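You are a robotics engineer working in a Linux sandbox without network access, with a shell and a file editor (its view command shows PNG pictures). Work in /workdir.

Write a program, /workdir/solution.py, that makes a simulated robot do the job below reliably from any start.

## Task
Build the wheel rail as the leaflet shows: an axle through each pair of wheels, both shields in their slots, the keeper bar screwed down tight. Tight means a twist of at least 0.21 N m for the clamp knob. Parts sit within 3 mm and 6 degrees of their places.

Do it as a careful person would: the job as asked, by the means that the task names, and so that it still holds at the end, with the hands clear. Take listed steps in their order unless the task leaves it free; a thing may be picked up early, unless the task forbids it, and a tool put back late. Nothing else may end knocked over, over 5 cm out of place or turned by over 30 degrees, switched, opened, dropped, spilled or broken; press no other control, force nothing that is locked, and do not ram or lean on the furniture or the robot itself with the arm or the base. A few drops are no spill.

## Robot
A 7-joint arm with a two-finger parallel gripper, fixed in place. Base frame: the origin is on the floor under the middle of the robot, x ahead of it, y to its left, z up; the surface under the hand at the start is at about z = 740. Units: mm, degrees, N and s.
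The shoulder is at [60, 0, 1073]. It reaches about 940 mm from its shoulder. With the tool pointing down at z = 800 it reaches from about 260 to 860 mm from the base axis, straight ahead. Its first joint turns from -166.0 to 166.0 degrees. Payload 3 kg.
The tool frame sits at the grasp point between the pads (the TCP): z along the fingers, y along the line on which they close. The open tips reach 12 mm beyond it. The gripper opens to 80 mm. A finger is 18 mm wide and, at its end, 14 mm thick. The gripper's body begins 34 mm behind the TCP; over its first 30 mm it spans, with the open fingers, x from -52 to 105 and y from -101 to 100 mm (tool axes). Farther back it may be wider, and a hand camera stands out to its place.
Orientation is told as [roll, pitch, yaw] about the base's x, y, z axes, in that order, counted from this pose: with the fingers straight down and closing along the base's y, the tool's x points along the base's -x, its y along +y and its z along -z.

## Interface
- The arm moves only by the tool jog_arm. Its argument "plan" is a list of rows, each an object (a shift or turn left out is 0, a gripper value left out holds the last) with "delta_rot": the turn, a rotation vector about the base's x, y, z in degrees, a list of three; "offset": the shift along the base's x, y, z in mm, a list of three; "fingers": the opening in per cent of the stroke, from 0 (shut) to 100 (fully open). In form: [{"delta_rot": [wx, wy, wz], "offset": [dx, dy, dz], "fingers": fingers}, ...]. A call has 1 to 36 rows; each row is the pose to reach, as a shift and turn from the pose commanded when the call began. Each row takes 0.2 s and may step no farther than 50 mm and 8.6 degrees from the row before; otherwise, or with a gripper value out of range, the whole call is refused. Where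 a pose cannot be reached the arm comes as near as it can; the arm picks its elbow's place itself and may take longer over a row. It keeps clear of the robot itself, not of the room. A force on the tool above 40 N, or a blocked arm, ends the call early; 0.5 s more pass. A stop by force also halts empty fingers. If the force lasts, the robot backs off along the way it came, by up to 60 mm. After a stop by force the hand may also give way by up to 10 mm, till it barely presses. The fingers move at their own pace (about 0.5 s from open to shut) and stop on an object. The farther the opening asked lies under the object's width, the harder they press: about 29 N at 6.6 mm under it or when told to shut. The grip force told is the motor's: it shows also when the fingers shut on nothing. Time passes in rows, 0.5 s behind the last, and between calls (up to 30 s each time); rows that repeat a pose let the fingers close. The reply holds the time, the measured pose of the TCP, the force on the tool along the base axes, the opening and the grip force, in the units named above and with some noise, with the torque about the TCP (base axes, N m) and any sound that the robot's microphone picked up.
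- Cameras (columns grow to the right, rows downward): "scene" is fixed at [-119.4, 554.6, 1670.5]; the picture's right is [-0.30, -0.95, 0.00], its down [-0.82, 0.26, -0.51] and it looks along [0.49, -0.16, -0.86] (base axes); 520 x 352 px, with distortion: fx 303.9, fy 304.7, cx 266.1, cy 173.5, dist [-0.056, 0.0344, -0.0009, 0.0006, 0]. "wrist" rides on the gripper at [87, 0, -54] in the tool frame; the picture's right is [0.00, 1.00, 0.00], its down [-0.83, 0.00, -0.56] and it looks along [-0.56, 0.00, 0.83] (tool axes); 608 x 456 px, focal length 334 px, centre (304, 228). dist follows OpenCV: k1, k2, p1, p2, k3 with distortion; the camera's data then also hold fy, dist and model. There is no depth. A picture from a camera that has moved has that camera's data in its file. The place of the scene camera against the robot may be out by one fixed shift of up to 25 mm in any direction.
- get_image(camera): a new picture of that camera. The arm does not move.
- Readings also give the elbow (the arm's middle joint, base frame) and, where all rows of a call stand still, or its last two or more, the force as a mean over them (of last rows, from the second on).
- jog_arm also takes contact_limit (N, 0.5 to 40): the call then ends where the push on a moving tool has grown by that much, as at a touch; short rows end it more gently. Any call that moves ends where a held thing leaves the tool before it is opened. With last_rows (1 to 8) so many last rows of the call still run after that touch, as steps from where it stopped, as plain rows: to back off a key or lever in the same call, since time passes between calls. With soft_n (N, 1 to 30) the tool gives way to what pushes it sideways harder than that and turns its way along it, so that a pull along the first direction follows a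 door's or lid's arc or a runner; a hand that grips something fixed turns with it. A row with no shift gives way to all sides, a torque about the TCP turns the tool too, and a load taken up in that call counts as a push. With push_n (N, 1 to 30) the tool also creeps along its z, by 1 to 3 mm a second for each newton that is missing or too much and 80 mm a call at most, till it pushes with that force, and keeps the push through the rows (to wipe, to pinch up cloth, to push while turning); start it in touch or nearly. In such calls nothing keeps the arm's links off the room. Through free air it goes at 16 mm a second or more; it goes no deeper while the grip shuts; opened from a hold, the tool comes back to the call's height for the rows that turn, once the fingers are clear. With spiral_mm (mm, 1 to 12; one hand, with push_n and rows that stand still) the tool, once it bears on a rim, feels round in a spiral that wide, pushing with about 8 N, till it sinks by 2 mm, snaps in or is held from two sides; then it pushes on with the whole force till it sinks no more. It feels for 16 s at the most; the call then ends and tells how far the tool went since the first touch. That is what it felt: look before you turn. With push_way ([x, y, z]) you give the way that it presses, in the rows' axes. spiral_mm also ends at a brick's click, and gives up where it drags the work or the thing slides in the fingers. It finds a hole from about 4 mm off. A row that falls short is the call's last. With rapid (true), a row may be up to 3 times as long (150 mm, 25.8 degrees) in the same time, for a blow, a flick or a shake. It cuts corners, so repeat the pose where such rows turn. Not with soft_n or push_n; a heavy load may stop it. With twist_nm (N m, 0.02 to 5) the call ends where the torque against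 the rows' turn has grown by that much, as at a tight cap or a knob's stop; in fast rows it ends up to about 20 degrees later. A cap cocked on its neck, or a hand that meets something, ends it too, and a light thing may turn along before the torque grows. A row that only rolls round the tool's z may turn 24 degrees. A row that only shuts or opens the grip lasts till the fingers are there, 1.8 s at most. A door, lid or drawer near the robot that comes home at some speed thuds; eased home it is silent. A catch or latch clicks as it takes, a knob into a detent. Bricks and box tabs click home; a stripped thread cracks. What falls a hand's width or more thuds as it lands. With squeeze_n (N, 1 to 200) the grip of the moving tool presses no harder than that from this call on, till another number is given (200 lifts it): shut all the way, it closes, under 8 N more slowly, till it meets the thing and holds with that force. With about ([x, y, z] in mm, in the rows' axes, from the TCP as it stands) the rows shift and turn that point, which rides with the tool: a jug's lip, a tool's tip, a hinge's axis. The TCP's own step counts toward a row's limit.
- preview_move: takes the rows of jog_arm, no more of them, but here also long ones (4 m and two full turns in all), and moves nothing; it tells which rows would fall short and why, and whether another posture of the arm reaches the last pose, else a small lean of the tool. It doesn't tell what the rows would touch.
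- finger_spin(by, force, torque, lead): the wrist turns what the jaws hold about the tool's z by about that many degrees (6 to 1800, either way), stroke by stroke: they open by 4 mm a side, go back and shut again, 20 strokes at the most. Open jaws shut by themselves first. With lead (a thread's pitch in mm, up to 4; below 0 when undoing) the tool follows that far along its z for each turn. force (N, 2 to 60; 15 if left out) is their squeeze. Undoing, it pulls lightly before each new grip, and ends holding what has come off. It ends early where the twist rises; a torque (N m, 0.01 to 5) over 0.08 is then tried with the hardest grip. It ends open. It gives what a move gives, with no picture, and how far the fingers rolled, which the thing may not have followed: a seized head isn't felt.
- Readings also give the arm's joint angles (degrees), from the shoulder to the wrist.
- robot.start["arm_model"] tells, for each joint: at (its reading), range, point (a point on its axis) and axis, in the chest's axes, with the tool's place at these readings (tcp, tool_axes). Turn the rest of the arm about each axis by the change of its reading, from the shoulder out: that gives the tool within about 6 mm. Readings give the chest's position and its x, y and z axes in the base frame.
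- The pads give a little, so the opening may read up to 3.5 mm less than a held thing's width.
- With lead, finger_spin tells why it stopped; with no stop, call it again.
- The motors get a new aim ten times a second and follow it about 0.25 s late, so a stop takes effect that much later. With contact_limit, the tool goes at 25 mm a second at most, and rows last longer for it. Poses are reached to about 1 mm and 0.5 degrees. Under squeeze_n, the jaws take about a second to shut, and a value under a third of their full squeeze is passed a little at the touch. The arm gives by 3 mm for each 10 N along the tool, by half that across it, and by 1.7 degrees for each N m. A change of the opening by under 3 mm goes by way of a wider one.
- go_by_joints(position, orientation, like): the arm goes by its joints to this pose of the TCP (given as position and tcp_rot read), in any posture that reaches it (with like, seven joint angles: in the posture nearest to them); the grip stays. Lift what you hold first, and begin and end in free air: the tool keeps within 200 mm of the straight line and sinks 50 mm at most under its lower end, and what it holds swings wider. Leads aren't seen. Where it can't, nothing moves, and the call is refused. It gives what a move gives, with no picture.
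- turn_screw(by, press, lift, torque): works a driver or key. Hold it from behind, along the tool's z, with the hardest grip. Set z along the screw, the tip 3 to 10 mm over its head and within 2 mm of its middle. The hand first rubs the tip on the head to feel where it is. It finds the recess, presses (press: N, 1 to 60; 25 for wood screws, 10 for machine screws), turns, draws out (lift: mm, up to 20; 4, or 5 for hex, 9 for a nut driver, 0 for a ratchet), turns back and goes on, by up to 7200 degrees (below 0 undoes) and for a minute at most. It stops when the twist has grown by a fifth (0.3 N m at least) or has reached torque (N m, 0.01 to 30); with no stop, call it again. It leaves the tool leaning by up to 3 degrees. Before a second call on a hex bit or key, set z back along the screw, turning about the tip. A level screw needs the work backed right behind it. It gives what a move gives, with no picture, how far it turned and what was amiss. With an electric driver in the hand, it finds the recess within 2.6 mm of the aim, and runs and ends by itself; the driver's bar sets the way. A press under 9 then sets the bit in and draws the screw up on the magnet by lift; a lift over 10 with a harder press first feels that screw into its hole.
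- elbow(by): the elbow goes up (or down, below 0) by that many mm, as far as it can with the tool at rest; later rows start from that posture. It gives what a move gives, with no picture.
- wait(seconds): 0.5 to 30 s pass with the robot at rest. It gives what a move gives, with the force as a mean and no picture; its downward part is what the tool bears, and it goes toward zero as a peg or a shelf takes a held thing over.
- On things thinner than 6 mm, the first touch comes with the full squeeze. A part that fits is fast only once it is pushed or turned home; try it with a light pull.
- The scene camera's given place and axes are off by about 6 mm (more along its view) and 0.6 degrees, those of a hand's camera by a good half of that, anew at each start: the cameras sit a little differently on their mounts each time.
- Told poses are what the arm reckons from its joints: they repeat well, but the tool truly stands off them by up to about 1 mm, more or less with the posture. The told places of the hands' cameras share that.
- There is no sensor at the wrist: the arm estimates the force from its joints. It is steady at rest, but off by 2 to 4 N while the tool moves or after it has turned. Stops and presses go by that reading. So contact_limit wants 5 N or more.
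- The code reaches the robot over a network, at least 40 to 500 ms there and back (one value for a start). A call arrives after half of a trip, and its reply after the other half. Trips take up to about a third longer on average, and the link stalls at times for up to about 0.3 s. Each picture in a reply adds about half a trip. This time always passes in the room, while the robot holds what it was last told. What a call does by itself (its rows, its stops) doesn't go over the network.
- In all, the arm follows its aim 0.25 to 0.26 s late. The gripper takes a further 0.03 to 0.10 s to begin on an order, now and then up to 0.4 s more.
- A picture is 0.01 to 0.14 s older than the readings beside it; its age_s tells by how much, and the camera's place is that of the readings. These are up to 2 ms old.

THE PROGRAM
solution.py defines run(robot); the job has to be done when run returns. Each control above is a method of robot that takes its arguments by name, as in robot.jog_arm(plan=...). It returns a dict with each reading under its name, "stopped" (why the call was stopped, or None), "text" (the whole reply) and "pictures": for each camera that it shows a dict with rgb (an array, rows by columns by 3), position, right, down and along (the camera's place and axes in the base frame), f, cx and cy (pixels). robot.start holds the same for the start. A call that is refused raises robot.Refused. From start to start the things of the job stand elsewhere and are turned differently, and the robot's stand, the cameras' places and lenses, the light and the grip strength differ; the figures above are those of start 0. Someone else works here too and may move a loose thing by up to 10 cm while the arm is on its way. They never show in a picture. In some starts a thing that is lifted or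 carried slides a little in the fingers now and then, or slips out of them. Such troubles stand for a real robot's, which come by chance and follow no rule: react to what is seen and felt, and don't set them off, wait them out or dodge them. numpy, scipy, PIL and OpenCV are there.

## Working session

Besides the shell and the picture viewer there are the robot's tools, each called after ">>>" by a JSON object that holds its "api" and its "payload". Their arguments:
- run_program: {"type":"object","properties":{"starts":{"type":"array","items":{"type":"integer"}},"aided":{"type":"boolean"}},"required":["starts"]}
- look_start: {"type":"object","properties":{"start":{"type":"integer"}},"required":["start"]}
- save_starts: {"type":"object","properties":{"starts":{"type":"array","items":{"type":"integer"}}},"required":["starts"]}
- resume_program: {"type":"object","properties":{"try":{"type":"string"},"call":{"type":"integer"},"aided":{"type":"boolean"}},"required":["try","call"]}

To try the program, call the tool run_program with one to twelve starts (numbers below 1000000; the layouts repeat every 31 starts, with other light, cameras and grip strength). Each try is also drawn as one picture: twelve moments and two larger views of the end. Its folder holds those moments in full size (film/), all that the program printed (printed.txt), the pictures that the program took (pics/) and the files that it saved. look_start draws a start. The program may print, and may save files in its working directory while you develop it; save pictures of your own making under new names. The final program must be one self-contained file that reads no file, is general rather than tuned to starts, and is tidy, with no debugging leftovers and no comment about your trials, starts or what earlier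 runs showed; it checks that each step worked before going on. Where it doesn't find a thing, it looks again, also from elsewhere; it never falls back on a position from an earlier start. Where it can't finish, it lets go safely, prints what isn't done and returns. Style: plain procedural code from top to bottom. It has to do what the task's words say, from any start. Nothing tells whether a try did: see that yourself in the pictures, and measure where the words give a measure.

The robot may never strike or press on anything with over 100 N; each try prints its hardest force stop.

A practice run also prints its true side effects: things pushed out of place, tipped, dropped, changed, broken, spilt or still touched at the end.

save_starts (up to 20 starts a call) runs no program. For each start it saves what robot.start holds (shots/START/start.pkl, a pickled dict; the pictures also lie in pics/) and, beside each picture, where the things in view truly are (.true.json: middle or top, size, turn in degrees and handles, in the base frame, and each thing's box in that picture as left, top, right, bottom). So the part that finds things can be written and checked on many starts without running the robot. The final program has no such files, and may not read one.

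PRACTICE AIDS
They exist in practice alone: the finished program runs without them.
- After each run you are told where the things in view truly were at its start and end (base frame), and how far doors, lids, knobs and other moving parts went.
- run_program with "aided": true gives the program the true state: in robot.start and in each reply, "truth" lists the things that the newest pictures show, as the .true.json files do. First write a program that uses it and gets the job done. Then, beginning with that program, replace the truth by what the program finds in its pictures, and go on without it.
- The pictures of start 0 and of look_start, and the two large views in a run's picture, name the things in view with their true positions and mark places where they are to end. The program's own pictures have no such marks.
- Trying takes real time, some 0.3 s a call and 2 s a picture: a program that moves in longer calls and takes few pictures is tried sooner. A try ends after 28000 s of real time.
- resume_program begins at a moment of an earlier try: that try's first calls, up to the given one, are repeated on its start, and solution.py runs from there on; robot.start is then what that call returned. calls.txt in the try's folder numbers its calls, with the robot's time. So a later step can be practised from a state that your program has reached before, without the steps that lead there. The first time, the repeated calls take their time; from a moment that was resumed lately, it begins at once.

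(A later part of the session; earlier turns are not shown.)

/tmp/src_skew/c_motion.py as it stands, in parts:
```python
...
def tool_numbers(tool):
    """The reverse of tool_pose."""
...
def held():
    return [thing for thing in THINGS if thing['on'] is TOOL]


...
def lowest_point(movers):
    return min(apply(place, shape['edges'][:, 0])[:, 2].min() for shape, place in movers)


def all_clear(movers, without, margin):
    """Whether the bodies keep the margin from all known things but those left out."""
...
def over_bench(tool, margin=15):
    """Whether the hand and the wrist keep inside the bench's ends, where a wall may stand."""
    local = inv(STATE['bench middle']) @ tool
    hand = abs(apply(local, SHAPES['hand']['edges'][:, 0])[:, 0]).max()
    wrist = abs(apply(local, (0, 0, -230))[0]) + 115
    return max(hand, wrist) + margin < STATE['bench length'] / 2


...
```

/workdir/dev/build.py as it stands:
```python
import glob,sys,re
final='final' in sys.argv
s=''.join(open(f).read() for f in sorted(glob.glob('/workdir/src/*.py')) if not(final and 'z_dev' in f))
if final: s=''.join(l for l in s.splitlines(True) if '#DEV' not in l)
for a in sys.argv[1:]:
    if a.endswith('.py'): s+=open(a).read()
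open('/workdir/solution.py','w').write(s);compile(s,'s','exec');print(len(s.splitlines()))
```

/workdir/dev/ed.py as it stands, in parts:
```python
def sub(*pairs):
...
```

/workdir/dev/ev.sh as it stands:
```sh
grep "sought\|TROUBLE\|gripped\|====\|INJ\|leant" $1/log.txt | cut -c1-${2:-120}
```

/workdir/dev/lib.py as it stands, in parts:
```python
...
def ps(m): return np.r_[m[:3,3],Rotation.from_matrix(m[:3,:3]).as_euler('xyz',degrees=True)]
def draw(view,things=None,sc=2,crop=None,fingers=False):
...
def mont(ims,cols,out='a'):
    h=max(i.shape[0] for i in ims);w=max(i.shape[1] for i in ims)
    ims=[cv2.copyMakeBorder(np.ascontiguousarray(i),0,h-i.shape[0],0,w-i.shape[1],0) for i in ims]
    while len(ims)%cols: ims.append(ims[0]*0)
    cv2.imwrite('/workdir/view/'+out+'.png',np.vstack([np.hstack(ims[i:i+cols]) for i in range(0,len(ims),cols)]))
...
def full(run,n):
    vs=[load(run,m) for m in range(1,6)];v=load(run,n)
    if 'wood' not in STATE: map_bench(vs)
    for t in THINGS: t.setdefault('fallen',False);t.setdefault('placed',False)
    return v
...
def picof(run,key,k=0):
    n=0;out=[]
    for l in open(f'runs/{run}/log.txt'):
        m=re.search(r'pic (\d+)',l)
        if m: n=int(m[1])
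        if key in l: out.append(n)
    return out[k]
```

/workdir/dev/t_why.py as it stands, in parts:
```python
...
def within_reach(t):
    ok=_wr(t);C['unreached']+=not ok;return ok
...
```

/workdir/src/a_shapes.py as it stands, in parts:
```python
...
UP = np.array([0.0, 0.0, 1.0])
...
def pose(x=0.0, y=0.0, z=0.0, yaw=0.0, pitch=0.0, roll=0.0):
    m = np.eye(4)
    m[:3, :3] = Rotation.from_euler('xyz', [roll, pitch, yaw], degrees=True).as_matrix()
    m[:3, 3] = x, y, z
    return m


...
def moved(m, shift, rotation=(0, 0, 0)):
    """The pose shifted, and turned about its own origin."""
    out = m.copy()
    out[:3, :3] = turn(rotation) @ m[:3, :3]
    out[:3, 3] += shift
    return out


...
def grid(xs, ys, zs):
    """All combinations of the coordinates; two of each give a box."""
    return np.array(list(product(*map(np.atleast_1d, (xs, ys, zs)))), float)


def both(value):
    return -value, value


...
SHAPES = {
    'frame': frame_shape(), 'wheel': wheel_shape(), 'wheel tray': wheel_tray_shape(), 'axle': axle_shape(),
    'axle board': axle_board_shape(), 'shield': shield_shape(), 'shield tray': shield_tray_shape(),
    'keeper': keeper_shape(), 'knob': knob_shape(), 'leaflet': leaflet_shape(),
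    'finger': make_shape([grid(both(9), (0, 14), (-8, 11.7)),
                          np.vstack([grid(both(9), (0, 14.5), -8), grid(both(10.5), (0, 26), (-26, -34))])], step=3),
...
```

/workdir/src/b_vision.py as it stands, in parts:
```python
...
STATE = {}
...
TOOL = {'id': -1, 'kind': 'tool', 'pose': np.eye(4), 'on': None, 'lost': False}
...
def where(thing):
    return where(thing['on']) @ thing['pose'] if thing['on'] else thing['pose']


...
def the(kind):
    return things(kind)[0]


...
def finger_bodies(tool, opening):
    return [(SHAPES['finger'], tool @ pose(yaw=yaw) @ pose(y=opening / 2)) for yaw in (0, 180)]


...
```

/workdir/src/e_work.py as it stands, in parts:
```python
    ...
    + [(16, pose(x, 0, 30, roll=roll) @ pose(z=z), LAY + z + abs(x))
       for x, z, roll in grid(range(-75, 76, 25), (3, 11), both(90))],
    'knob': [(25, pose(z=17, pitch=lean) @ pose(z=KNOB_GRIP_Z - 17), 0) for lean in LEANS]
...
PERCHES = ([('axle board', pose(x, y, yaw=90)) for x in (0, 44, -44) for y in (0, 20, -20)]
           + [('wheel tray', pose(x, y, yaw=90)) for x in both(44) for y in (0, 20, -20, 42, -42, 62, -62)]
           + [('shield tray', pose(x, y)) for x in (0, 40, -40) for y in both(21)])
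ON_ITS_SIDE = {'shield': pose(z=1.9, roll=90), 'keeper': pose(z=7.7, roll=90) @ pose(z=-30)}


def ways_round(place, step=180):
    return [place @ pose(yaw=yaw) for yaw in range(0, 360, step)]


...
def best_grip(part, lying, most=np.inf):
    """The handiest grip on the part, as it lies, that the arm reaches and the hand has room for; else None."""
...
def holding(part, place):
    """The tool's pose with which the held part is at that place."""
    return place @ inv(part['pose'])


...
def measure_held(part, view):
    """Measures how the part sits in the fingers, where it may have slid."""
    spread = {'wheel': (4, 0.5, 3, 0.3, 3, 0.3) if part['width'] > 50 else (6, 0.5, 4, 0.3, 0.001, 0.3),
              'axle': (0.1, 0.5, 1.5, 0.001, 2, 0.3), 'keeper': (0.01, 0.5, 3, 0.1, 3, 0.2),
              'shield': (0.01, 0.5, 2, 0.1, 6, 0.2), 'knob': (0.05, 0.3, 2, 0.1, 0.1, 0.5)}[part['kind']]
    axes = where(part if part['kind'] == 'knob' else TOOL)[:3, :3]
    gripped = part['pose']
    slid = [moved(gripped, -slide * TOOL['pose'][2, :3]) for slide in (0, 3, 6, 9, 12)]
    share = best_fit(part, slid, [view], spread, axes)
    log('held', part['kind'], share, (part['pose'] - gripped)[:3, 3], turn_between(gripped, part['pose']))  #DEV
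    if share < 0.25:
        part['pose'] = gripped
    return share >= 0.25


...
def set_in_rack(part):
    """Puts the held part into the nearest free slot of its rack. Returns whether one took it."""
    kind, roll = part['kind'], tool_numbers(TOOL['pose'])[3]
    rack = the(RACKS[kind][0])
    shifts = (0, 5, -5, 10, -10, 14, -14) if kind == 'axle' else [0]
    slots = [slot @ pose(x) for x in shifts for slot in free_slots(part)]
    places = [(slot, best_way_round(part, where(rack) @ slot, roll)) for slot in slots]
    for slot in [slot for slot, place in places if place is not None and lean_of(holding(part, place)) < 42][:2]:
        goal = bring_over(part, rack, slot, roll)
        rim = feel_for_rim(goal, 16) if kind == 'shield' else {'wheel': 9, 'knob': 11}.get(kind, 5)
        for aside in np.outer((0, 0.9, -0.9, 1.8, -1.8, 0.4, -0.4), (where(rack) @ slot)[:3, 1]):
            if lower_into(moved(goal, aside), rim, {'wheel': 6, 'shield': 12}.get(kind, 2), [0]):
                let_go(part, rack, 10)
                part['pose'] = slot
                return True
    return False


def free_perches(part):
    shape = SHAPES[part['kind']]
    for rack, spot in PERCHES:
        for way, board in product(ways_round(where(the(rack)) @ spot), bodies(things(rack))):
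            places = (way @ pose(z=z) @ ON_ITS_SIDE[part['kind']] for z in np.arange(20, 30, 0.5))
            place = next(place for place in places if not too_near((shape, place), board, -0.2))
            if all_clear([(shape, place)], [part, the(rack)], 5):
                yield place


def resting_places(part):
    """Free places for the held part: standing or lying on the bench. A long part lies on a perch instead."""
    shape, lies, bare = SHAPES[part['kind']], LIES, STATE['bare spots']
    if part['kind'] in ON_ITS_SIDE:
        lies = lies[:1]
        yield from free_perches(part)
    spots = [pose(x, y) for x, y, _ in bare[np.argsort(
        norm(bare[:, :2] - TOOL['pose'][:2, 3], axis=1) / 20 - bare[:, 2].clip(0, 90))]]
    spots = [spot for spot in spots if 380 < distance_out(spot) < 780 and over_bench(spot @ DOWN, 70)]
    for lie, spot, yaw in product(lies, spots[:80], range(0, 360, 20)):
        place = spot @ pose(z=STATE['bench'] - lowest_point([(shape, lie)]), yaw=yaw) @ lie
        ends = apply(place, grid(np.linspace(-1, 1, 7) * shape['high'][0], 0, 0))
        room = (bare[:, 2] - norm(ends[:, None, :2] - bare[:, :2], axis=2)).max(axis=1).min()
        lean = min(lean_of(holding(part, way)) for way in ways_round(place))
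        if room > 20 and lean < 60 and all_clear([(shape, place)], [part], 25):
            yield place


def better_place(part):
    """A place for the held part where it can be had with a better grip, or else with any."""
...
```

View /workdir/runs/041_start155/film.png

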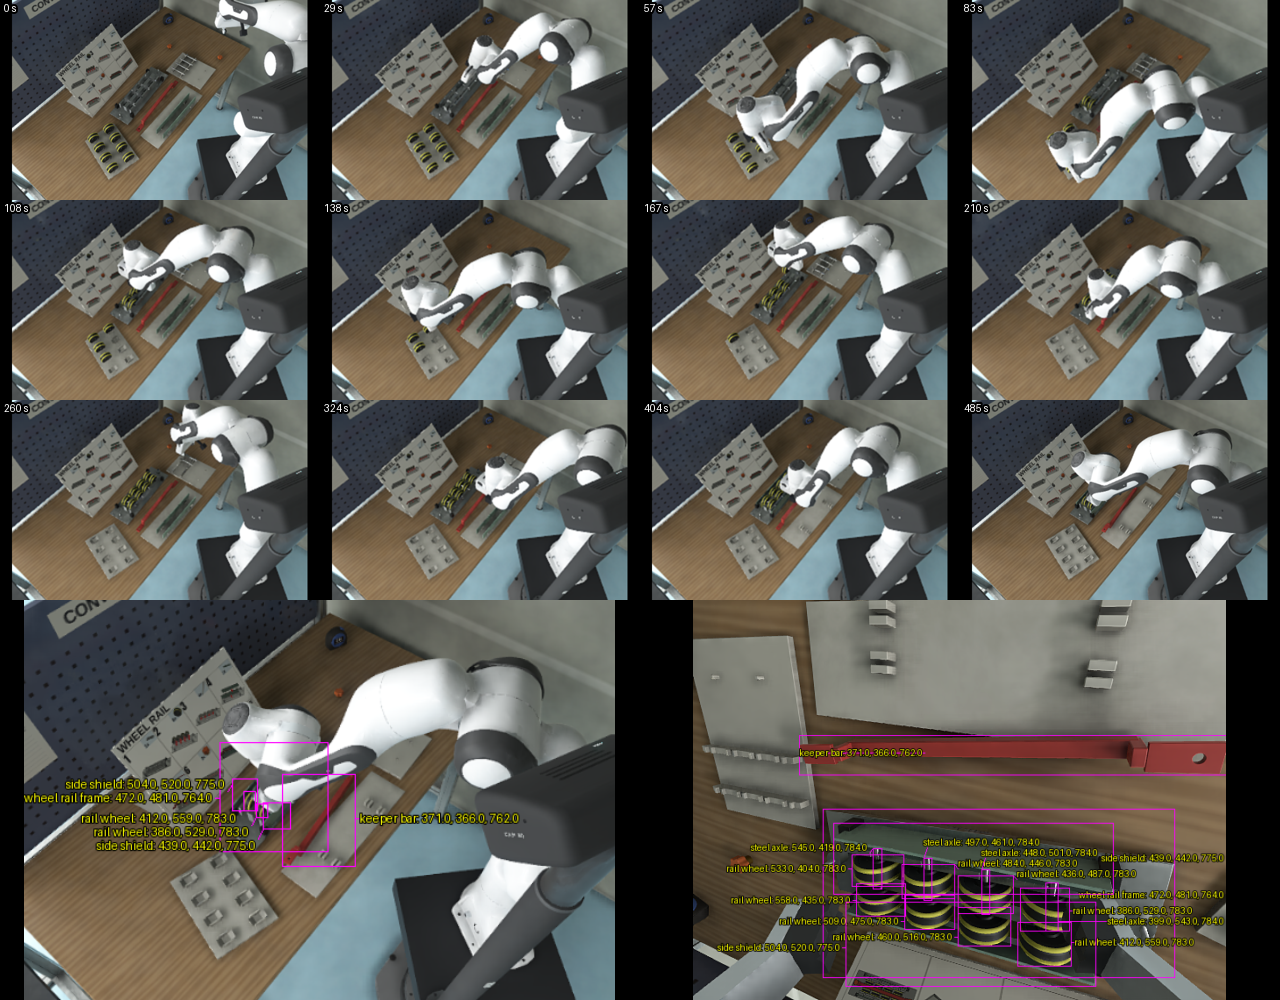

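```bash
cd /workdir && ls dev; sh dev/ev.sh runs/041_start151 130 | sed -n 10,42p; sed -n 683,700p runs/041_start151/log.txt | cut -c1-200; sed -n 598,606p runs/041_start152/log.txt | cut -c1-200
```

```text
base.py
build.py
drops.py
ed.py
ev.sh
exp0.py
exp1.py
fast.py
frame.pkl
inject.py
lib.py
m2.pkl
meas.py
mk_axles.py
mk_parts.py
mont.py
ortho_all.py
rec.sh
resume.py
run_note.txt
settle.py
shields.py
show.py
slips.py
slips2.py
t.py
t_axle.py
t_fall.py
t_find.py
t_grips.py
t_meas.py
t_pads.py
t_plan.py
t_seek.py
t_seek2.py
t_tread.py
t_why.py
tri.py
145 ==== DONE 5 wheel
154 gripped wheel 19.90 [0.38 0.45 0.17] [768.0 85.6 800.6 57.5 0.00 -0.00] 20.00 True
168 ==== DONE 6 wheel
177 gripped wheel 19.90 [0.21 0.37 0.17] [780.3 77.7 800.6 65.4 0.00 -0.00] 20.00 True
184 TROUBLE the wheel has slipped out of the fingers [510.4 410.5 882.0 -179.8 0.10 -46.5] 0.00
206 sought wheel True [480.2 544.3 756.9 -77.0 0.00 138.3]
231 gripped wheel 55.40 [0.65 0.11 0.15] [687.8 52.3 759.5 -3.98 0.30 4.71] 55.70 False
255 sought wheel True [692.8 316.7 751.5 -83.2 0.00 -31.0]
286 gripped wheel 55.00 [-0.23 0.02 0.04] [704.9 26.6 756.4 152.1 -22.8 -44.5] 55.70 False
363 sought wheel True [-90.4 703.6 769.1 1.86 0.00 -0.69]
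379 gripped wheel 19.90 [0.08 -0.29 -0.57] [719.4 102.1 789.9 78.4 -0.09 -0.32] 20.00 True
384 TROUBLE the wheel has slipped out of the fingers [21.0 701.9 882.1 -179.4 0.10 -6.60] 0.00
406 sought wheel True [-91.4 753.8 751.9 -85.6 0.00 5.71]
430 gripped wheel 55.00 [-0.07 -0.64 0.22] [768.8 101.2 756.4 -95.3 48.9 -5.13] 55.70 False
508 sought wheel True [-94.4 702.8 768.7 -0.41 0.00 -1.52]
524 gripped wheel 19.90 [0.39 0.07 -0.06] [719.5 102.4 790.1 77.8 0.05 0.04] 20.00 True
539 ==== DONE 7 wheel
549 gripped wheel 19.90 [-0.08 -0.09 0.50] [818.7 83.0 799.9 60.3 13.0 -7.43] 20.00 True
561 TROUBLE a move fell short (stopped in row 3: the force on the tool passed its limit at 40 N (the readings are from after the s
563 ==== DONE 8 wheel
572 gripped axle 6.60 [0.11 -0.29 0.30] [541.9 26.0 766.6 19.3 -0.00 -0.00] 8.00 True
597 ==== DONE 9 axle
606 gripped axle 6.60 [-0.36 0.25 0.09] [557.1 21.8 766.6 23.3 -0.00 -0.00] 8.00 True
631 ==== DONE 10 axle
640 gripped axle 6.60 [0.30 -0.29 0.29] [576.3 17.8 766.6 27.3 -0.00 -0.00] 8.00 True
665 ==== DONE 11 axle
674 gripped axle 6.60 [-0.36 -0.30 -0.31] [598.4 14.1 766.6 31.1 -0.00 -0.00] 8.00 True
679 TROUBLE the axle has slipped out of the fingers [603.0 198.9 881.5 -179.6 0.00 -135.2] 0.00
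699 sought axle True [635.8 146.0 770.4 0.00 -3.07 54.1]
718 gripped axle 7.00 [0.30 0.18 0.28] [594.1 14.2 770.4 39.8 3.73 -0.57] 8.00 False
736 gripped axle 6.60 [0.03 -0.02 -0.02] [542.5 26.0 766.6 19.2 -0.00 -0.00] 8.00 True
760 ==== DONE 12 axle
772 gripped shield 3.10 [0.35 0.23 0.09] [385.4 56.4 788.6 82.6 -0.00 0.00] 3.80 True
555     . fits [0.72 0.61 0.45 0.31 0.35]
555 held wheel 0.72 [0.41 0.00 -2.14] [0.05 0.00 -0.02]
555 measure frame 0.78 1.00 [0.01 0.03 0.00 0.00 -0.00 -0.02]
557     . 3  [481.3 383.8 840.5] [-0.41 0.18 0.01] [0.24 0.05 0.13] [-2.0, -0.9, -0.2] 0.07 19.90 37.10 [21, 26, 20, 122, -15, 33, -80] 
557 entry [-0.41 0.19 -36.0 0.14 -0.21 -0.13]
560     . 13 {'contact_limit': 7} [481.8 383.6 804.1] [0.09 -0.02 0.61] [0.18 0.12 0.13] [0.6, 0.1, 1.4] 0.09 19.90 37.40 [23, 30, 18, 121, -18, 30, -79] 
560 lowered 0 -0.39
561     . 3  [480.9 382.8 804.0] [-0.81 -0.82 -0.10] [0.32 0.12 0.13] [0.0, -0.2, 0.2] 0.06 31.60 0.00 [23, 30, 18, 122, -18, 29, -79] ['stops so far: 1, the hardest at 40 N', 'stopped in row 3: the f
561 TROUBLE a move fell short (stopped in row 3: the force on the tool passed its limit at 40 N (the readings are from after the stop); the commanded pose is now the measured one) [480.9 382.8 804.0 -
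561   pic 68
563     . 4  [481.5 383.5 882.0] [0.60 0.70 0.00] [-0.14 0.00 0.00] [1.4, 0.0, 0.2] -0.08 31.60 0.00 [19, 21, 22, 122, -12, 38, -82] ['stops so far: 1, the hardest at 40 N']
563   pic 69
563 measure frame 0.79 1.00 [-0.25 0.27 0.00 0.00 -0.00 0.01]
563 measure wheel 0.96 0.91 [1.62 -0.06 0.91 -0.00 -0.00 -0.01]
563 ==== DONE 8 wheel
567     . 15  [547.5 237.6 882.5] [0.52 0.59 0.50] [0.21 0.21 0.09] [-2.8, -0.1, 2.3] -0.13 80.00 0.10 [19, 15, 6, 128, -2, 35, -17] ['stops so far: 1, the hardest at 40 N']
567   pic 70
567 measure axle board 0.79 1.00 [-0.51 0.70 0.00 0.00 -0.00 0.01]
605     . fits [0.63 0.19 0.16 0.33 0.39]
605 held knob 0.63 [-0.00 0.02 -0.25] [0.00 0.00 -0.01]
605 measure frame 0.63 1.00 [-1.19 -1.10 -0.00 0.00 0.00 -0.26]
606     . 4  [460.5 302.4 808.7] [-0.03 0.13 -0.58] [-0.05 0.15 -0.14] [-0.6, 1.9, 1.0] 0.32 24.60 44.30 [47, 21, -9, 136, 8, 23, -126] 
606 entry [-0.07 -0.11 -13.7 -0.10 -0.12 0.14]
608     . 8 {'contact_limit': 7} [460.1 301.5 800.9] [-0.43 -0.77 6.92] [0.04 0.11 -0.14] [3.7, 1.1, 0.0] 0.23 24.60 43.80 [46, 22, -8, 136, 8, 22, -126] ['stops so far: 1, the hardest at 40 N', 'stop
608 lowered 0 5.92
610     . 8  [460.5 301.8 800.7] [0.52 0.42 -0.20] [0.16 -0.07 0.10] [-0.4, -1.2, 0.1] -0.02 24.60 43.60 [58, 23, -19, 135, 20, 23, -74] ['stops so far: 1, the hardest at 40 N']
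610 first stroke 1
```

```bash
cd /workdir && grep -h "passed its limit" runs/0{25,26,27,35,39,41}_*/log.txt | grep -v TROUBLE | cut -c1-150; grep -n "^2[0-9][0-9] \|^3[0-4][0-9] " runs/041_start151/calls.txt | head -0; grep -n " 56[01]\." runs/041_start151/calls.txt | cut -c1-400; cat dev/resume.py; grep -h -A1 "lowered 0" runs/041_start151/log.txt | grep "\. 3  " | awk '{print $18}' | tr '\n' ' '
```

```text
489     . 3 {'contact_limit': 7} [332.9 530.3 802.4] [0.57 -0.14 2.10] [0.08 0.22 0.21] [0.3, -0.2, 2.7] 0.05 24.40 37.00 [56, 32, 5, 116, -5, 31, -95
561     . 3  [480.9 382.8 804.0] [-0.81 -0.82 -0.10] [0.32 0.12 0.13] [0.0, -0.2, 0.2] 0.06 31.60 0.00 [23, 30, 18, 122, -18, 29, -79] ['stops so far:
608     . 8 {'contact_limit': 7} [460.1 301.5 800.9] [-0.43 -0.77 6.92] [0.04 0.11 -0.14] [3.7, 1.1, 0.0] 0.23 24.60 43.80 [46, 22, -8, 136, 8, 22, -1
300:300 561.3 s jog_arm
301:301 561.5 s get_image
"""python dev/resume.py 014_start19 PIC [extra.py] -> builds solution.py, prints the call number"""
import sys,base64,os
run,n=sys.argv[1],int(sys.argv[2])
open('/tmp/res.py','w').write('RESUME=%r\n'%base64.b64encode(open(f'/workdir/runs/{run}/v{n:03d}.pkl','rb').read()))
os.system('python /workdir/dev/build.py /tmp/res.py '+' '.join(sys.argv[3:]))
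import glob
L=[l for l in open(f'/workdir/runs/{run}/calls.txt') if 'get_image' in l and 'scene' not in l]
t=float([l for l in open(f'/workdir/runs/{run}/log.txt') if l.strip().endswith(f'pic {n}')][0].split()[0])
print(min(L,key=lambda l:abs(float(l.split()[1])-t)))
0.10 0.10 0.10 0.00 0.10 0.00 0.20 0.00 0.10 
```

```bash
cd /workdir && sed -n 284,297p runs/041_start151/log.txt | cut -c1-170; echo ...; sed -n 336,352p runs/041_start151/log.txt | cut -c1-170; echo ...; sed -n 376,384p runs/041_start151/log.txt | cut -c1-170; echo ...; sed -n 409,420p runs/041_start151/log.txt | cut -c1-170
```

```text
230     . 2 {'squeeze_n': 7} [480.3 544.9 759.5] [0.02 0.42 -0.00] [-0.02 -0.21 -0.04] [1.4, 0.3, 0.1] -0.11 55.80 8.00 [57, 52, -6, 86, 7, 46, 0] 
231     . 2 {'squeeze_n': 200} [480.3 544.9 759.5] [0.01 0.29 -0.00] [-0.01 -0.14 -0.03] [1.5, 0.4, 0.4] -0.13 55.40 35.10 [57, 52, -6, 86, 7, 46, 0] 
231 gripped wheel 55.40 [0.65 0.11 0.15] [687.8 52.3 759.5 -3.98 0.30 4.71] 55.70 False
232     . 4  [480.3 545.0 779.0] [0.01 0.31 -0.50] [-0.01 -0.10 -0.02] [-0.1, 0.7, -0.9] -0.19 55.40 35.60 [57, 49, -6, 87, 7, 48, 0] 
236     . 14  [691.9 315.7 882.4] [-0.10 -0.44 0.40] [-0.10 0.10 -0.28] [2.0, 1.7, -1.3] -0.01 55.40 36.00 [25, 38, 0, 92, 11, 46, -72] 
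236   pic 37
236     . fits [0.57 0.47 0.29 0.32 0.35]
236 held wheel 0.57 [-0.85 0.05 -1.25] [-0.13 -0.50 0.02]
238     . 5  [691.9 315.4 781.6] [-0.15 -0.12 -0.57] [0.20 0.03 0.18] [2.1, 1.3, -2.8] -0.03 55.40 35.50 [24, 48, 1, 90, 11, 37, -73] 
242     . 12 {'contact_limit': 8} [692.7 315.7 755.1] [0.65 0.18 6.93] [0.20 0.03 0.18] [0.2, 0.4, 0.2] 0.10 55.40 35.50 [24, 52, 1, 88, 11, 35, -74] ["stopped in row 12:
242 bench 8 2.93
243     . 3 {'contact_limit': 12} [692.6 315.8 755.0] [0.55 0.28 6.83] [-0.20 0.13 -0.20] [0.0, -0.4, -0.5] -0.03 55.40 35.70 [24, 52, 1, 88, 11, 36, -73] ["stopped in ro
243 bench 12 2.83
245     . 3  [692.7 315.8 755.0] [0.10 0.00 0.00] [-0.00 -0.10 -0.01] [0.6, -0.1, 0.6] -0.08 65.50 0.10 [24, 52, 1, 88, 11, 36, -73] 
...
274     . 33  [657.4 316.4 882.2] [-0.64 0.35 0.20] [-0.06 0.04 0.18] [-2.1, -2.5, 4.2] 0.15 69.80 0.00 [60, 37, -38, 108, -103, 5, -40] 
279     . 5 {'contact_limit': 12} [658.0 315.8 783.5] [-0.04 -0.25 0.07] [-0.06 0.04 0.18] [-0.5, 0.2, 1.2] 0.10 69.80 0.10 [54, 48, -29, 100, -119, 10, -21] 
282     . 11 {'contact_limit': 9} [690.3 315.8 756.6] [0.11 0.02 0.20] [-0.06 0.04 0.18] [-0.2, 0.1, -0.2] 0.06 69.80 0.00 [50, 55, -28, 92, -116, 9, -23] 
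284     . 2 {'squeeze_n': 7} [690.3 315.9 756.6] [0.11 0.12 0.20] [-0.12 0.04 0.10] [-0.1, -0.4, -0.8] 0.09 55.80 5.80 [50, 55, -28, 92, -116, 9, -23] 
286     . 2 {'squeeze_n': 200} [690.3 315.9 756.5] [0.08 0.09 0.04] [-0.08 0.03 0.07] [0.0, -0.7, -1.0] 0.11 55.00 35.90 [50, 55, -28, 92, -116, 9, -23] 
286 gripped wheel 55.00 [-0.23 0.02 0.04] [704.9 26.6 756.4 152.1 -22.8 -44.5] 55.70 False
287     . 4  [690.7 316.1 777.1] [0.46 0.26 0.63] [-0.06 0.02 0.05] [0.2, 0.4, -0.7] -0.14 55.00 35.70 [50, 52, -29, 93, -114, 8, -25] 
292     . 22  [117.3 619.0 881.7] [-0.25 0.16 -0.30] [-0.09 -0.12 -0.08] [4.2, 2.9, -7.9] -0.23 55.00 35.80 [53, 56, 39, 70, -10, 95, -142] 
292   pic 42
292     . fits [1.00 0.65 0.65 0.25 0.17]
292 held wheel 1.00 [-3.67 0.04 1.50] [-0.00 0.19 0.00]
292 measure wheel tray 0.55 1.00 [-0.43 -0.02 0.00 -0.00 0.00 -0.05]
294     . 4  [118.8 621.6 792.0] [-0.54 -0.55 -0.56] [-0.02 -0.17 -0.13] [3.5, 3.9, -6.2] -0.30 55.00 35.50 [56, 65, 36, 67, -13, 90, -144] 
294 entry [-7.97 -0.10 -8.25 -0.03 0.09 0.20]
296     . 7 {'contact_limit': 7} [119.1 621.9 791.7] [-0.24 -0.25 12.1] [-0.02 -0.17 -0.13] [0.8, -0.2, -0.2] -0.07 55.00 35.70 [56, 65, 36, 67, -13, 90, -144] ["stopped 
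296 lowered 0 11.14
297     . 2  [120.1 622.6 792.4] [0.22 -0.27 -0.16] [-0.10 -0.11 -0.13] [1.4, 0.2, -1.7] -0.06 55.00 35.00 [56, 66, 36, 67, -13, 90, -144] 
...
318     . 32  [36.5 659.0 882.0] [-0.84 -0.26 0.00] [-0.12 -0.01 0.38] [-0.8, -2.6, 2.2] 0.10 55.00 35.90 [122, 32, -32, 116, -60, 11, 101] 
318   pic 43
318     . fits [1.00 0.84 0.54 0.30 0.21]
318 held wheel 1.00 [-0.01 -0.00 0.11] [-0.00 -0.02 -0.00]
318 measure wheel tray 0.70 1.00 [0.49 0.14 0.00 -0.00 -0.00 -0.09]
320     . 4  [37.3 659.1 792.9] [-0.39 -0.06 0.26] [0.20 0.04 0.26] [-1.0, -2.9, 1.3] 0.02 55.00 35.10 [129, 49, -42, 112, -56, 0, 110] 
320 entry [-7.69 0.27 -9.55 -0.28 -0.13 -0.10]
321     . 7 {'contact_limit': 7} [37.4 658.9 791.4] [-0.29 -0.26 11.8] [0.12 0.10 0.36] [0.4, -0.3, 1.7] 0.05 55.00 35.50 [131, 50, -43, 112, -50, -1, 105] ["stopped in r
321 lowered 0 10.76
...
339     . 7  [37.6 658.7 949.8] [0.00 -0.20 -0.20] [-0.25 -0.00 -0.33] [-0.5, -0.7, -0.7] -0.11 55.00 35.50 [134, 26, -44, 120, -40, 13, 82] 
340 straightened [134.8, 26.7, -44.6, 120.1, -40.5, 13.8, 82.6] [134.8, 26.7, -44.6, 120.1, -40.5, 13.7, 82.6]
342     . 8  [-92.1 697.6 882.0] [-0.17 -0.51 0.00] [0.23 0.08 0.07] [0.6, 0.2, -1.7] 0.02 55.00 35.50 [119, 38, -25, 109, -44, -8, 61] 
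342   pic 44
342     . fits [1.00 0.84 0.62 0.23 0.25]
342 held wheel 1.00 [-0.01 0.02 0.01] [-0.00 0.05 -0.00]
344     . 4  [-92.1 698.0 799.5] [-0.20 -0.10 0.32] [-0.01 0.08 -0.03] [1.3, -0.6, -1.2] 0.05 55.00 35.60 [125, 52, -31, 105, -38, -16, 63] 
347     . 12 {'contact_limit': 8} [-92.7 698.1 771.7] [-0.80 -0.00 6.52] [0.19 0.31 0.06] [0.3, 1.0, 0.3] 0.18 55.00 35.90 [126, 57, -32, 103, -35, -18, 63] ["stopped in 
347 bench 8 2.52
349     . 3 {'contact_limit': 12} [-92.2 698.3 771.7] [-0.30 0.20 6.52] [-0.01 -0.15 0.07] [-0.3, -0.4, 1.3] -0.18 55.00 36.00 [126, 56, -32, 103, -35, -17, 63] ["stopped
349 bench 12 2.52
350     . 3  [-92.3 698.3 771.7] [-0.10 0.00 0.00] [-0.00 -0.00 0.10] [-0.3, -0.3, 0.3] -0.14 65.10 0.10 [126, 56, -32, 103, -34, -17, 63] 
```

```bash
cd /workdir && cat dev/ed.py && cat > /tmp/e.py <<'E'
exec(open('dev/ed.py').read())
sub("grid(range(-75, 76, 25), (3, 11), both(90))]", "grid(range(-75, 76, 25), (3, 11), (-90, 90, 180))]",
"""ON_ITS_SIDE = {'shield': pose(z=1.9, roll=90), 'keeper': pose(z=7.7, roll=90) @ pose(z=-30)}
""", """# How it is laid there. A keeper that is upside down is leant so far that it topples onto its side.
PERCH_LIES = {'shield': [pose(z=1.9, roll=90)],
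              'keeper': [pose(z=z, roll=roll) @ pose(z=-30) for z, roll in ((7.7, 90), (11, 132))]}
""",
"""    for rack, spot in PERCHES:
""", """    for lie, (rack, spot) in product(PERCH_LIES[part['kind']], PERCHES):
""",
"way @ pose(z=z) @ ON_ITS_SIDE[part['kind']] for z", "way @ pose(z=z) @ lie for z",
"if part['kind'] in ON_ITS_SIDE:", "if part['kind'] in PERCH_LIES:",
"""        for aside in np.outer((0, 0.9, -0.9, 1.8, -1.8, 0.4, -0.4), (where(rack) @ slot)[:3, 1]):
""", """        across = (where(rack) @ slot)[:3, 1] * (1.8 if kind == 'wheel' else 0.9)
        for aside in np.outer((0, 1, -1, 2, -2, 0.5, -0.5), across):
""")
E
python /tmp/e.py; cat > /tmp/t.py <<'E'
exec(open('dev/lib.py').read())
n=picof('041_start155','sought keeper');print(n)
v=full('041_start155',n+1)
STATE['reply']={'joint angles':[0]*7}
k=the('keeper');print(k['lost'],ps(where(k)));k['lost']=False
t=time.time();g=best_grip(k,where(k));print(time.time()-t, g and (ps(g['tool']),g['opening'],g['span'],g['final']))
ims=[draw(v,[k],1)]
k.update({'on':TOOL,'pose':inv(g['tool'])@g['place'],'width':16,'fallen':False});TOOL['pose']=g['tool']
t=time.time();p=better_place(k);print(time.time()-t,ps(p),tool_numbers(holding(k,p)))
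v=full('041_start151',42);w=held()[0];ims.append(draw(v,[w],1));measure_held(w,v);ims.append(draw(v,[w],1));mont(ims,3)
E
OMP_NUM_THREADS=1 timeout 300 python /tmp/t.py
```

```text
def sub(*pairs):
    import glob
    for a,b in zip(pairs[::2],pairs[1::2]):
        key=a[0] if isinstance(a,tuple) else a
        hits=[f for f in sorted(glob.glob('/workdir/src/*.py')) for _ in range(open(f).read().count(key))]
        if len(hits)!=1: print('!! SKIPPED',len(hits),key[:70]);continue
        s=open(hits[0]).read()
        if isinstance(a,tuple):
            i=s.index(a[0]);j=s.index(a[1],i+1) if a[1] else len(s);s=s[:i]+b+s[j:]
        else: s=s.replace(a,b)
        open(hits[0],'w').write(s)
67
False [372.71 367.79 782.03 172.5    0.98 -37.12]
1.2573680877685547 (array([ 370.45,  365.34,  763.25, -179.5 ,    0.98,  -37.12]), np.int64(30), np.float64(16.140836104764595), np.False_)Traceback (most recent call last):
  File "/tmp/t.py", line 9, in <module>
    t=time.time();p=better_place(k);print(time.time()-t,ps(p),tool_numbers(holding(k,p)))
                    ~~~~~~~~~~~~^^^
  File "/workdir/src/e_work.py", line 292, in better_place
    raise Trouble(f"there is no place to set the {part['kind']} down")
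Trouble: there is no place to set the keeper down
```

View /workdir/view/a.png

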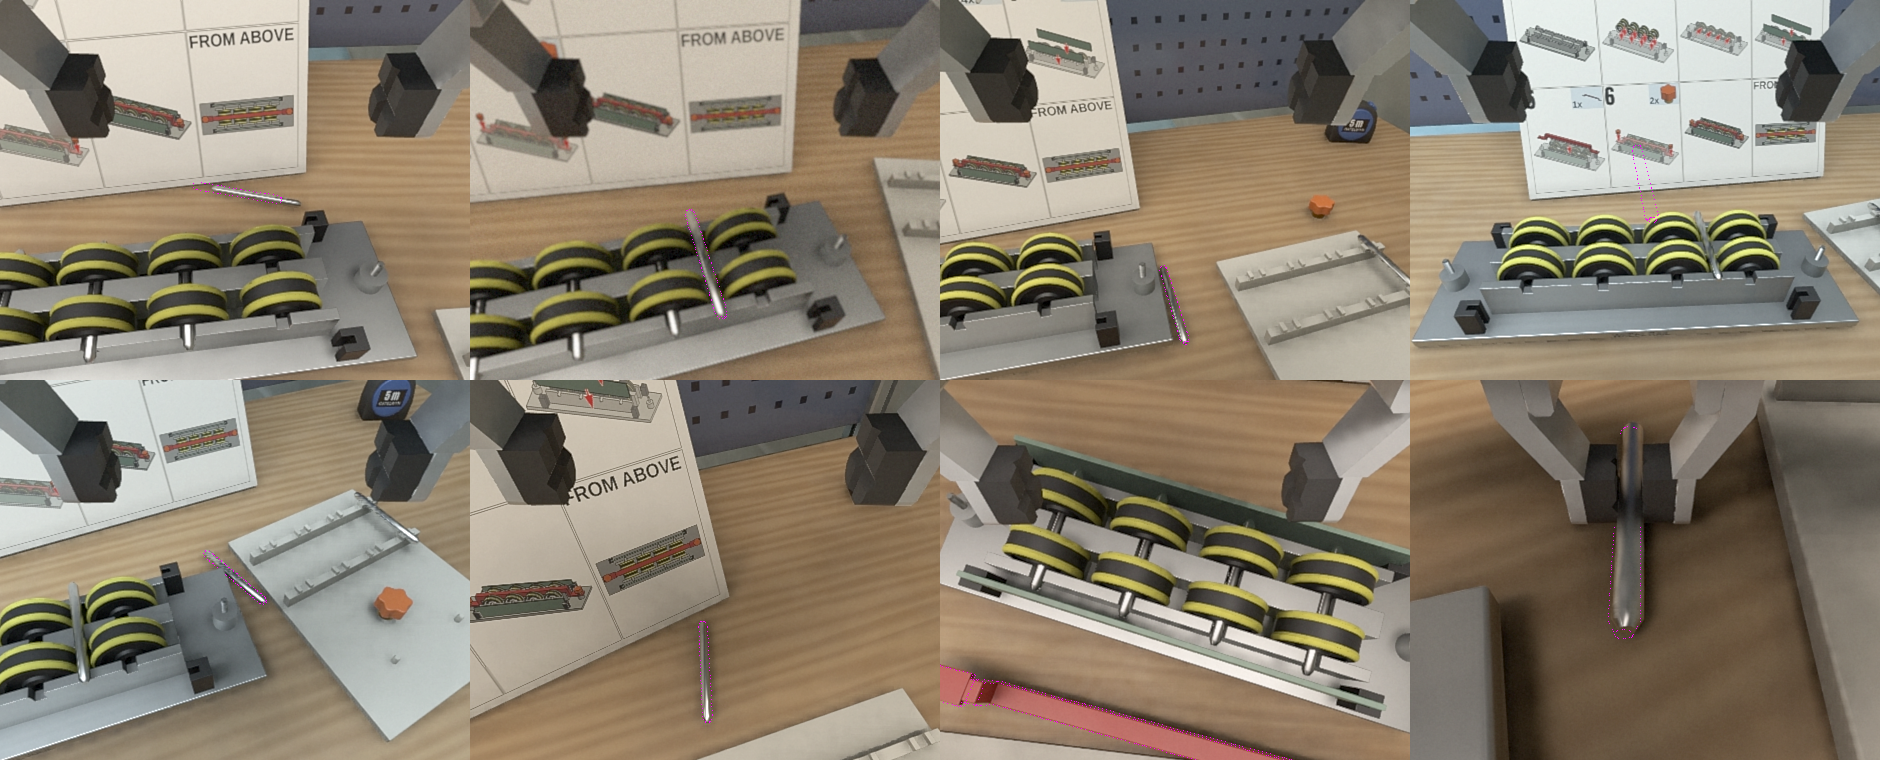

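```bash
cd /workdir && cat > /tmp/t2.py <<'E'
exec(open('/tmp/t.py').read().split('t=time.time();p=')[0])
for p in list(free_perches(k))[-40:]:
    if abs(ps(p)[3])<100: continue
    o=[]
    for w in ways_round(p):
        T=moved(holding(k,w),UP*4);hand=finger_bodies(T,21)+[(SHAPES['hand'],T)]
        o.append((int(within_reach(T)),int(over_bench(T)),round(lowest_point(hand[:2])-STATE['bench']),round(lowest_point(hand[2:])-STATE['bench']),int(all_clear(hand[:2],[k],.3)),int(all_clear(hand[2:],[k],.3))))
    print(ps(p),o)
E
OMP_NUM_THREADS=1 timeout 300 python /tmp/t2.py
```

```text
67
False [372.71 367.79 782.03 172.5    0.98 -37.12]
1.2939050197601318 (array([ 370.45,  365.34,  763.25, -179.5 ,    0.98,  -37.12]), np.int64(30), np.float64(16.140836104764595), np.False_)
[581.21 233.55 793.57 132.     0.    47.48] [(1, 1, 19, -4, 0, 1), (0, 1, 19, -4, 0, 1)]
[ 614.08  203.41  793.57  132.     -0.   -132.52] [(0, 1, 19, -4, 0, 0), (1, 1, 19, -4, 0, 0)]
[124.54 705.61 791.07 132.     0.    29.4 ] [(0, 1, 16, -6, 1, 1), (0, 1, 16, -6, 1, 1)]
[ 146.43  666.76  791.07  132.     -0.   -150.6 ] [(1, 1, 16, -6, 1, 0), (1, 1, 16, -6, 1, 0)]
[141.96 715.43 791.07 132.     0.    29.4 ] [(0, 1, 16, -6, 0, 1), (0, 1, 16, -6, 0, 1)]
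[ 163.85  676.58  791.07  132.     -0.   -150.6 ] [(1, 1, 16, -6, 0, 0), (1, 1, 16, -6, 0, 0)]
[107.11 695.79 791.07 132.     0.    29.4 ] [(0, 1, 16, -6, 0, 1), (0, 1, 16, -6, 0, 1)]
[ 129.    656.95  791.07  132.     -0.   -150.6 ] [(1, 1, 16, -6, 0, 0), (1, 1, 16, -6, 0, 0)]
[161.13 726.23 791.07 132.     0.    29.4 ] [(0, 1, 16, -6, 0, 1), (0, 1, 16, -6, 0, 1)]
[ 183.02  687.38  791.07  132.     -0.   -150.6 ] [(1, 1, 16, -6, 0, 0), (1, 1, 16, -6, 0, 0)]
[ 87.95 685.   791.07 132.     0.    29.4 ] [(0, 0, 16, -6, 0, 1), (0, 0, 16, -6, 0, 1)]
[ 109.83  646.15  791.07  132.     -0.   -150.6 ] [(1, 1, 16, -6, 0, 0), (1, 1, 16, -6, 0, 0)]
[178.56 736.04 791.07 132.     0.    29.4 ] [(0, 1, 16, -6, 1, 1), (0, 1, 16, -6, 1, 1)]
[ 70.52 675.18 791.07 132.     0.    29.4 ] [(0, 0, 16, -6, 1, 1), (0, 0, 16, -6, 1, 1)]
[  92.41  636.33  791.07  132.     -0.   -150.6 ] [(1, 1, 16, -6, 1, 0), (1, 1, 16, -6, 1, 0)]
[167.73 628.94 791.07 132.     0.    29.4 ] [(1, 1, 16, -6, 1, 0), (1, 1, 16, -6, 1, 0)]
[ 189.62  590.09  791.07  132.     -0.   -150.6 ] [(1, 1, 16, -6, 1, 0), (1, 1, 16, -6, 1, 0)]
[185.16 638.76 791.07 132.     0.    29.4 ] [(1, 1, 16, -6, 0, 0), (1, 1, 16, -6, 0, 0)]
[ 207.04  599.91  791.07  132.     -0.   -150.6 ] [(1, 1, 16, -6, 0, 1), (1, 1, 16, -6, 0, 1)]
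[150.31 619.12 791.07 132.     0.    29.4 ] [(1, 1, 16, -6, 0, 0), (1, 1, 16, -6, 0, 0)]
[ 172.19  580.28  791.07  132.     -0.   -150.6 ] [(1, 1, 16, -6, 0, 0), (1, 1, 16, -6, 0, 0)]
[204.33 649.56 791.07 132.     0.    29.4 ] [(1, 1, 16, -6, 0, 0), (1, 1, 16, -6, 0, 0)]
[ 226.21  610.71  791.07  132.     -0.   -150.6 ] [(1, 1, 16, -6, 0, 1), (1, 1, 16, -6, 0, 1)]
[131.14 608.33 791.07 132.     0.    29.4 ] [(1, 1, 16, -6, 0, 0), (1, 1, 16, -6, 0, 0)]
[ 153.03  569.48  791.07  132.     -0.   -150.6 ] [(1, 1, 16, -6, 0, 0), (1, 1, 16, -6, 0, 0)]
[ 243.64  620.52  791.07  132.     -0.   -150.6 ] [(1, 1, 16, -6, 1, 0), (1, 1, 16, -6, 1, 0)]
[113.72 598.51 791.07 132.     0.    29.4 ] [(1, 1, 16, -6, 1, 0), (1, 1, 16, -6, 1, 0)]
[ 135.6   559.66  791.07  132.     -0.   -150.6 ] [(1, 1, 16, -6, 1, 0), (1, 1, 16, -6, 1, 0)]
[302.89 303.   791.06 132.    -0.   -44.93] [(1, 1, 16, -6, 1, 0), (1, 1, 16, -6, 1, 0)]
[271.4  271.43 791.06 132.     0.   135.07] [(0, 1, 16, -6, 1, 1), (0, 1, 16, -6, 1, 1)]
[332.55 332.73 791.06 132.    -0.   -44.93] [(1, 1, 16, -6, 1, 1), (1, 1, 16, -6, 1, 1)]
[301.06 301.16 791.06 132.     0.   135.07] [(0, 1, 16, -6, 1, 1), (0, 1, 16, -6, 1, 1)]
[331.21 274.75 791.06 132.    -0.   -44.93] [(1, 1, 16, -6, 1, 0), (1, 1, 16, -6, 1, 0)]
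[299.72 243.18 791.06 132.     0.   135.07] [(0, 1, 16, -6, 1, 1), (0, 1, 16, -6, 1, 1)]
[360.87 304.48 791.06 132.    -0.   -44.93] [(1, 1, 16, -6, 1, 1), (1, 1, 16, -6, 1, 1)]
[329.38 272.91 791.06 132.     0.   135.07] [(0, 1, 16, -6, 1, 1), (0, 1, 16, -6, 1, 1)]
[274.57 331.24 791.06 132.    -0.   -44.93] [(1, 1, 16, -6, 1, 0), (1, 1, 16, -6, 1, 0)]
[243.08 299.67 791.06 132.     0.   135.07] [(0, 1, 16, -6, 1, 1), (0, 1, 16, -6, 1, 1)]
[304.23 360.98 791.06 132.    -0.   -44.93] [(1, 1, 16, -6, 1, 1), (1, 1, 16, -6, 1, 1)]
[272.74 329.41 791.06 132.     0.   135.07] [(0, 1, 16, -6, 1, 1), (0, 1, 16, -6, 1, 1)]
```

```bash
cd /workdir && sed -i 's/(11, 132))\]}/(11, 140))]}/' src/e_work.py && OMP_NUM_THREADS=1 timeout 300 python /tmp/t2.py | grep "(1, 1, [0-9]*, [0-9]*, 1, 1)"; OMP_NUM_THREADS=1 timeout 300 python /tmp/t.py
```

```text
[ 72.   672.56 793.97 140.     0.    29.4 ] [(1, 1, 19, 8, 1, 1), (1, 1, 19, 8, 1, 1)]
[ 188.14  592.72  793.97  140.     -0.   -150.6 ] [(1, 1, 19, 8, 1, 1), (1, 1, 19, 8, 1, 1)]
[ 205.57  602.53  793.97  140.     -0.   -150.6 ] [(1, 1, 19, 8, 1, 1), (1, 1, 19, 8, 1, 1)]
[ 170.72  582.9   793.97  140.     -0.   -150.6 ] [(1, 1, 19, 8, 1, 1), (1, 1, 19, 8, 1, 1)]
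[ 224.73  613.33  793.97  140.     -0.   -150.6 ] [(1, 1, 19, 8, 1, 1), (1, 1, 19, 8, 1, 1)]
[ 151.55  572.1   793.97  140.     -0.   -150.6 ] [(1, 1, 19, 8, 1, 1), (1, 1, 19, 8, 1, 1)]
[ 134.12  562.28  793.97  140.     -0.   -150.6 ] [(1, 1, 19, 8, 1, 1), (1, 1, 19, 8, 1, 1)]
[300.76 300.86 793.97 140.    -0.   -44.93] [(1, 1, 19, 8, 1, 1), (1, 1, 19, 8, 1, 1)]
[330.42 330.6  793.97 140.    -0.   -44.93] [(1, 1, 19, 8, 1, 1), (1, 1, 19, 8, 1, 1)]
[329.08 272.62 793.97 140.    -0.   -44.93] [(1, 1, 19, 8, 1, 1), (1, 1, 19, 8, 1, 1)]
[358.74 302.35 793.97 140.    -0.   -44.93] [(1, 1, 19, 8, 1, 1), (1, 1, 19, 8, 1, 1)]
[272.44 329.11 793.97 140.    -0.   -44.93] [(1, 1, 19, 8, 1, 1), (1, 1, 19, 8, 1, 1)]
[302.1  358.85 793.97 140.    -0.   -44.93] [(1, 1, 19, 8, 1, 1), (1, 1, 19, 8, 1, 1)]
67
False [372.71 367.79 782.03 172.5    0.98 -37.12]
1.3772575855255127 (array([ 370.45,  365.34,  763.25, -179.5 ,    0.98,  -37.12]), np.int64(30), np.float64(16.140836104764595), np.False_)
0.8378169536590576 [629.38 216.52 796.47 140.     0.    47.48] [614.74  19.8  781.92  27.68 -35.42 -18.58]
    . fits [1.   0.65 0.65 0.25 0.17]
held wheel 1.0 [-3.67  0.04  1.5 ] [-0.    0.19  0.  ]
```

View /workdir/view/a.png

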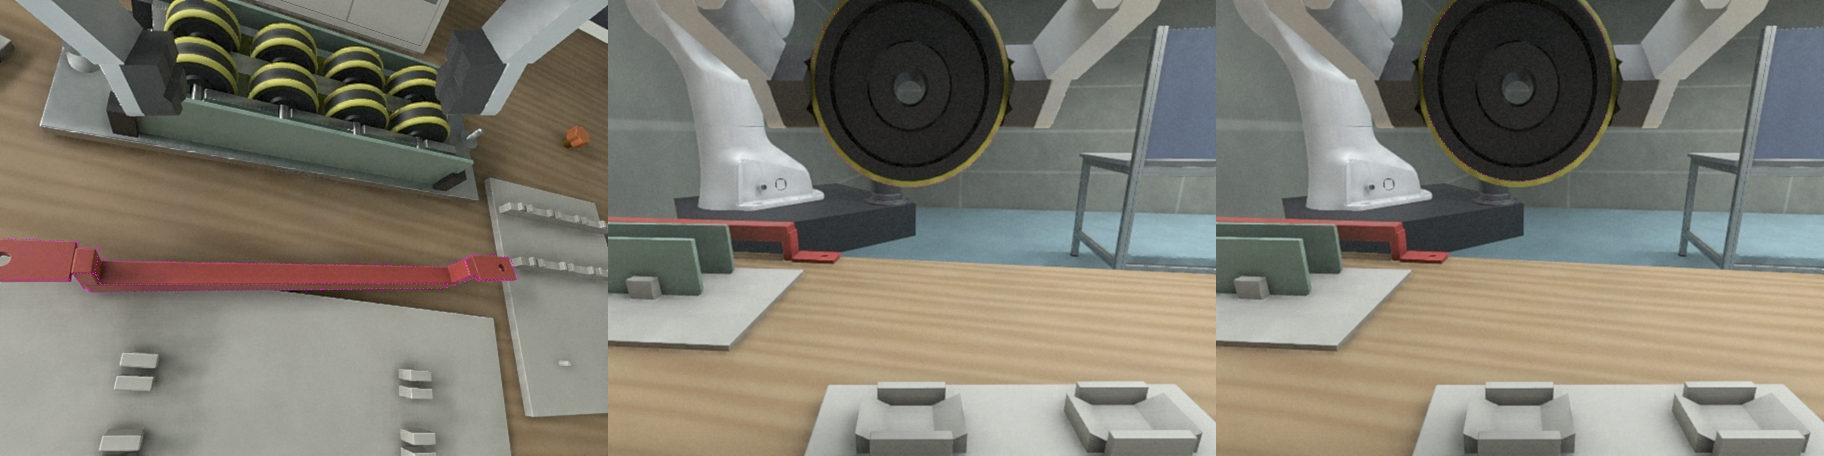

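```bash
cd /workdir && cat dev/fast.py; python dev/resume.py 041_start155 68 dev/fast.py
```

```text
FAST=1
1916
281 443.1 s get_image
```

```bash
cd /workdir && sed -i "s/'wheel': (4, 0.5, 3, 0.3, 3, 0.3) if/'wheel': (1.2, 0.5, 1.2, 0.3, 3, 0.3) if/" src/e_work.py && OMP_NUM_THREADS=1 timeout 300 python /tmp/t.py | tail -2; python dev/resume.py 041_start155 68 dev/fast.py
```

```text
    . fits [0.82 0.46 0.23 0.18 0.2 ]
held wheel 0.82 [ 0.74 -0.07 -0.78] [-0.   -0.37 -0.  ]
1916
281 443.1 s get_image
```

>>> {"api": "resume_program", "payload": {"try": "041_start155", "call": 281}}

```text
start 155: the program ran to its end; ended at 747 s after 153 calls; force stops 0; side effects: none; picture: runs/042_start155/film.png
truly, at the start (base frame, mm): wheel rail frame middle [472.0, 481.0, 764.0], turned -40.0 degrees; rail wheel middle [56.0, 639.0, 779.0], turned -61.0 degrees; rail wheel middle [99.0, 562.0, 779.0], turned -61.0 degrees; rail wheel middle [110.0, 669.0, 779.0], turned -61.0 degrees; rail wheel middle [153.0, 593.0, 779.0], turned -61.0 degrees; rail wheel middle [164.0, 700.0, 779.0], turned -61.0 degrees; rail wheel middle [207.0, 623.0, 779.0], turned -61.0 degrees; rail wheel middle [218.0, 730.0, 779.0], turned -61.0 degrees; rail wheel middle [261.0, 653.0, 779.0], turned -61.0 degrees; steel axle middle [594.0, 249.0, 766.0], turned -43.0 degrees; steel axle middle [626.0, 219.0, 766.0], turned -43.0 degrees; steel axle middle [658.0, 189.0, 766.0], turned -43.0 degrees; steel axle middle [691.0, 159.0, 766.0], turned -43.0 degrees; side shield middle [287.0, 287.0, 768.0], turned -45.0 degrees; side shield middle [317.0, 317.0, 768.0], turned -45.0 degrees; keeper bar middle [392.0, 389.0, 759.0], turned 140.0 degrees
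truly, at the end (base frame, mm): wheel rail frame middle [472.0, 481.0, 764.0], turned -40.0 degrees; rail wheel middle [460.0, 517.0, 783.0], turned -40.0 degrees; rail wheel middle [412.0, 559.0, 783.0], turned -40.0 degrees; rail wheel middle [509.0, 475.0, 783.0], turned -40.0 degrees; rail wheel middle [386.0, 528.0, 783.0], turned -40.0 degrees; rail wheel middle [559.0, 435.0, 783.0], turned -40.0 degrees; rail wheel middle [435.0, 487.0, 783.0], turned -40.0 degrees; rail wheel middle [533.0, 404.0, 783.0], turned -40.0 degrees; rail wheel middle [484.0, 445.0, 783.0], turned -40.0 degrees; steel axle middle [399.0, 543.0, 784.0], turned -40.0 degrees; steel axle middle [447.0, 501.0, 784.0], turned -40.0 degrees; steel axle middle [497.0, 461.0, 784.0], turned -40.0 degrees; steel axle middle [545.0, 419.0, 784.0], turned -40.0 degrees; side shield middle [439.0, 442.0, 775.0], turned -40.0 degrees; side shield middle [504.0, 520.0, 775.0], turned -40.0 degrees; keeper bar middle [473.0, 481.0, 787.0], turned 140.0 degrees
Trouble: the fingers did not get the keeper.
Trouble: the fingers did not get the knob.
The wheel rail is built.
```

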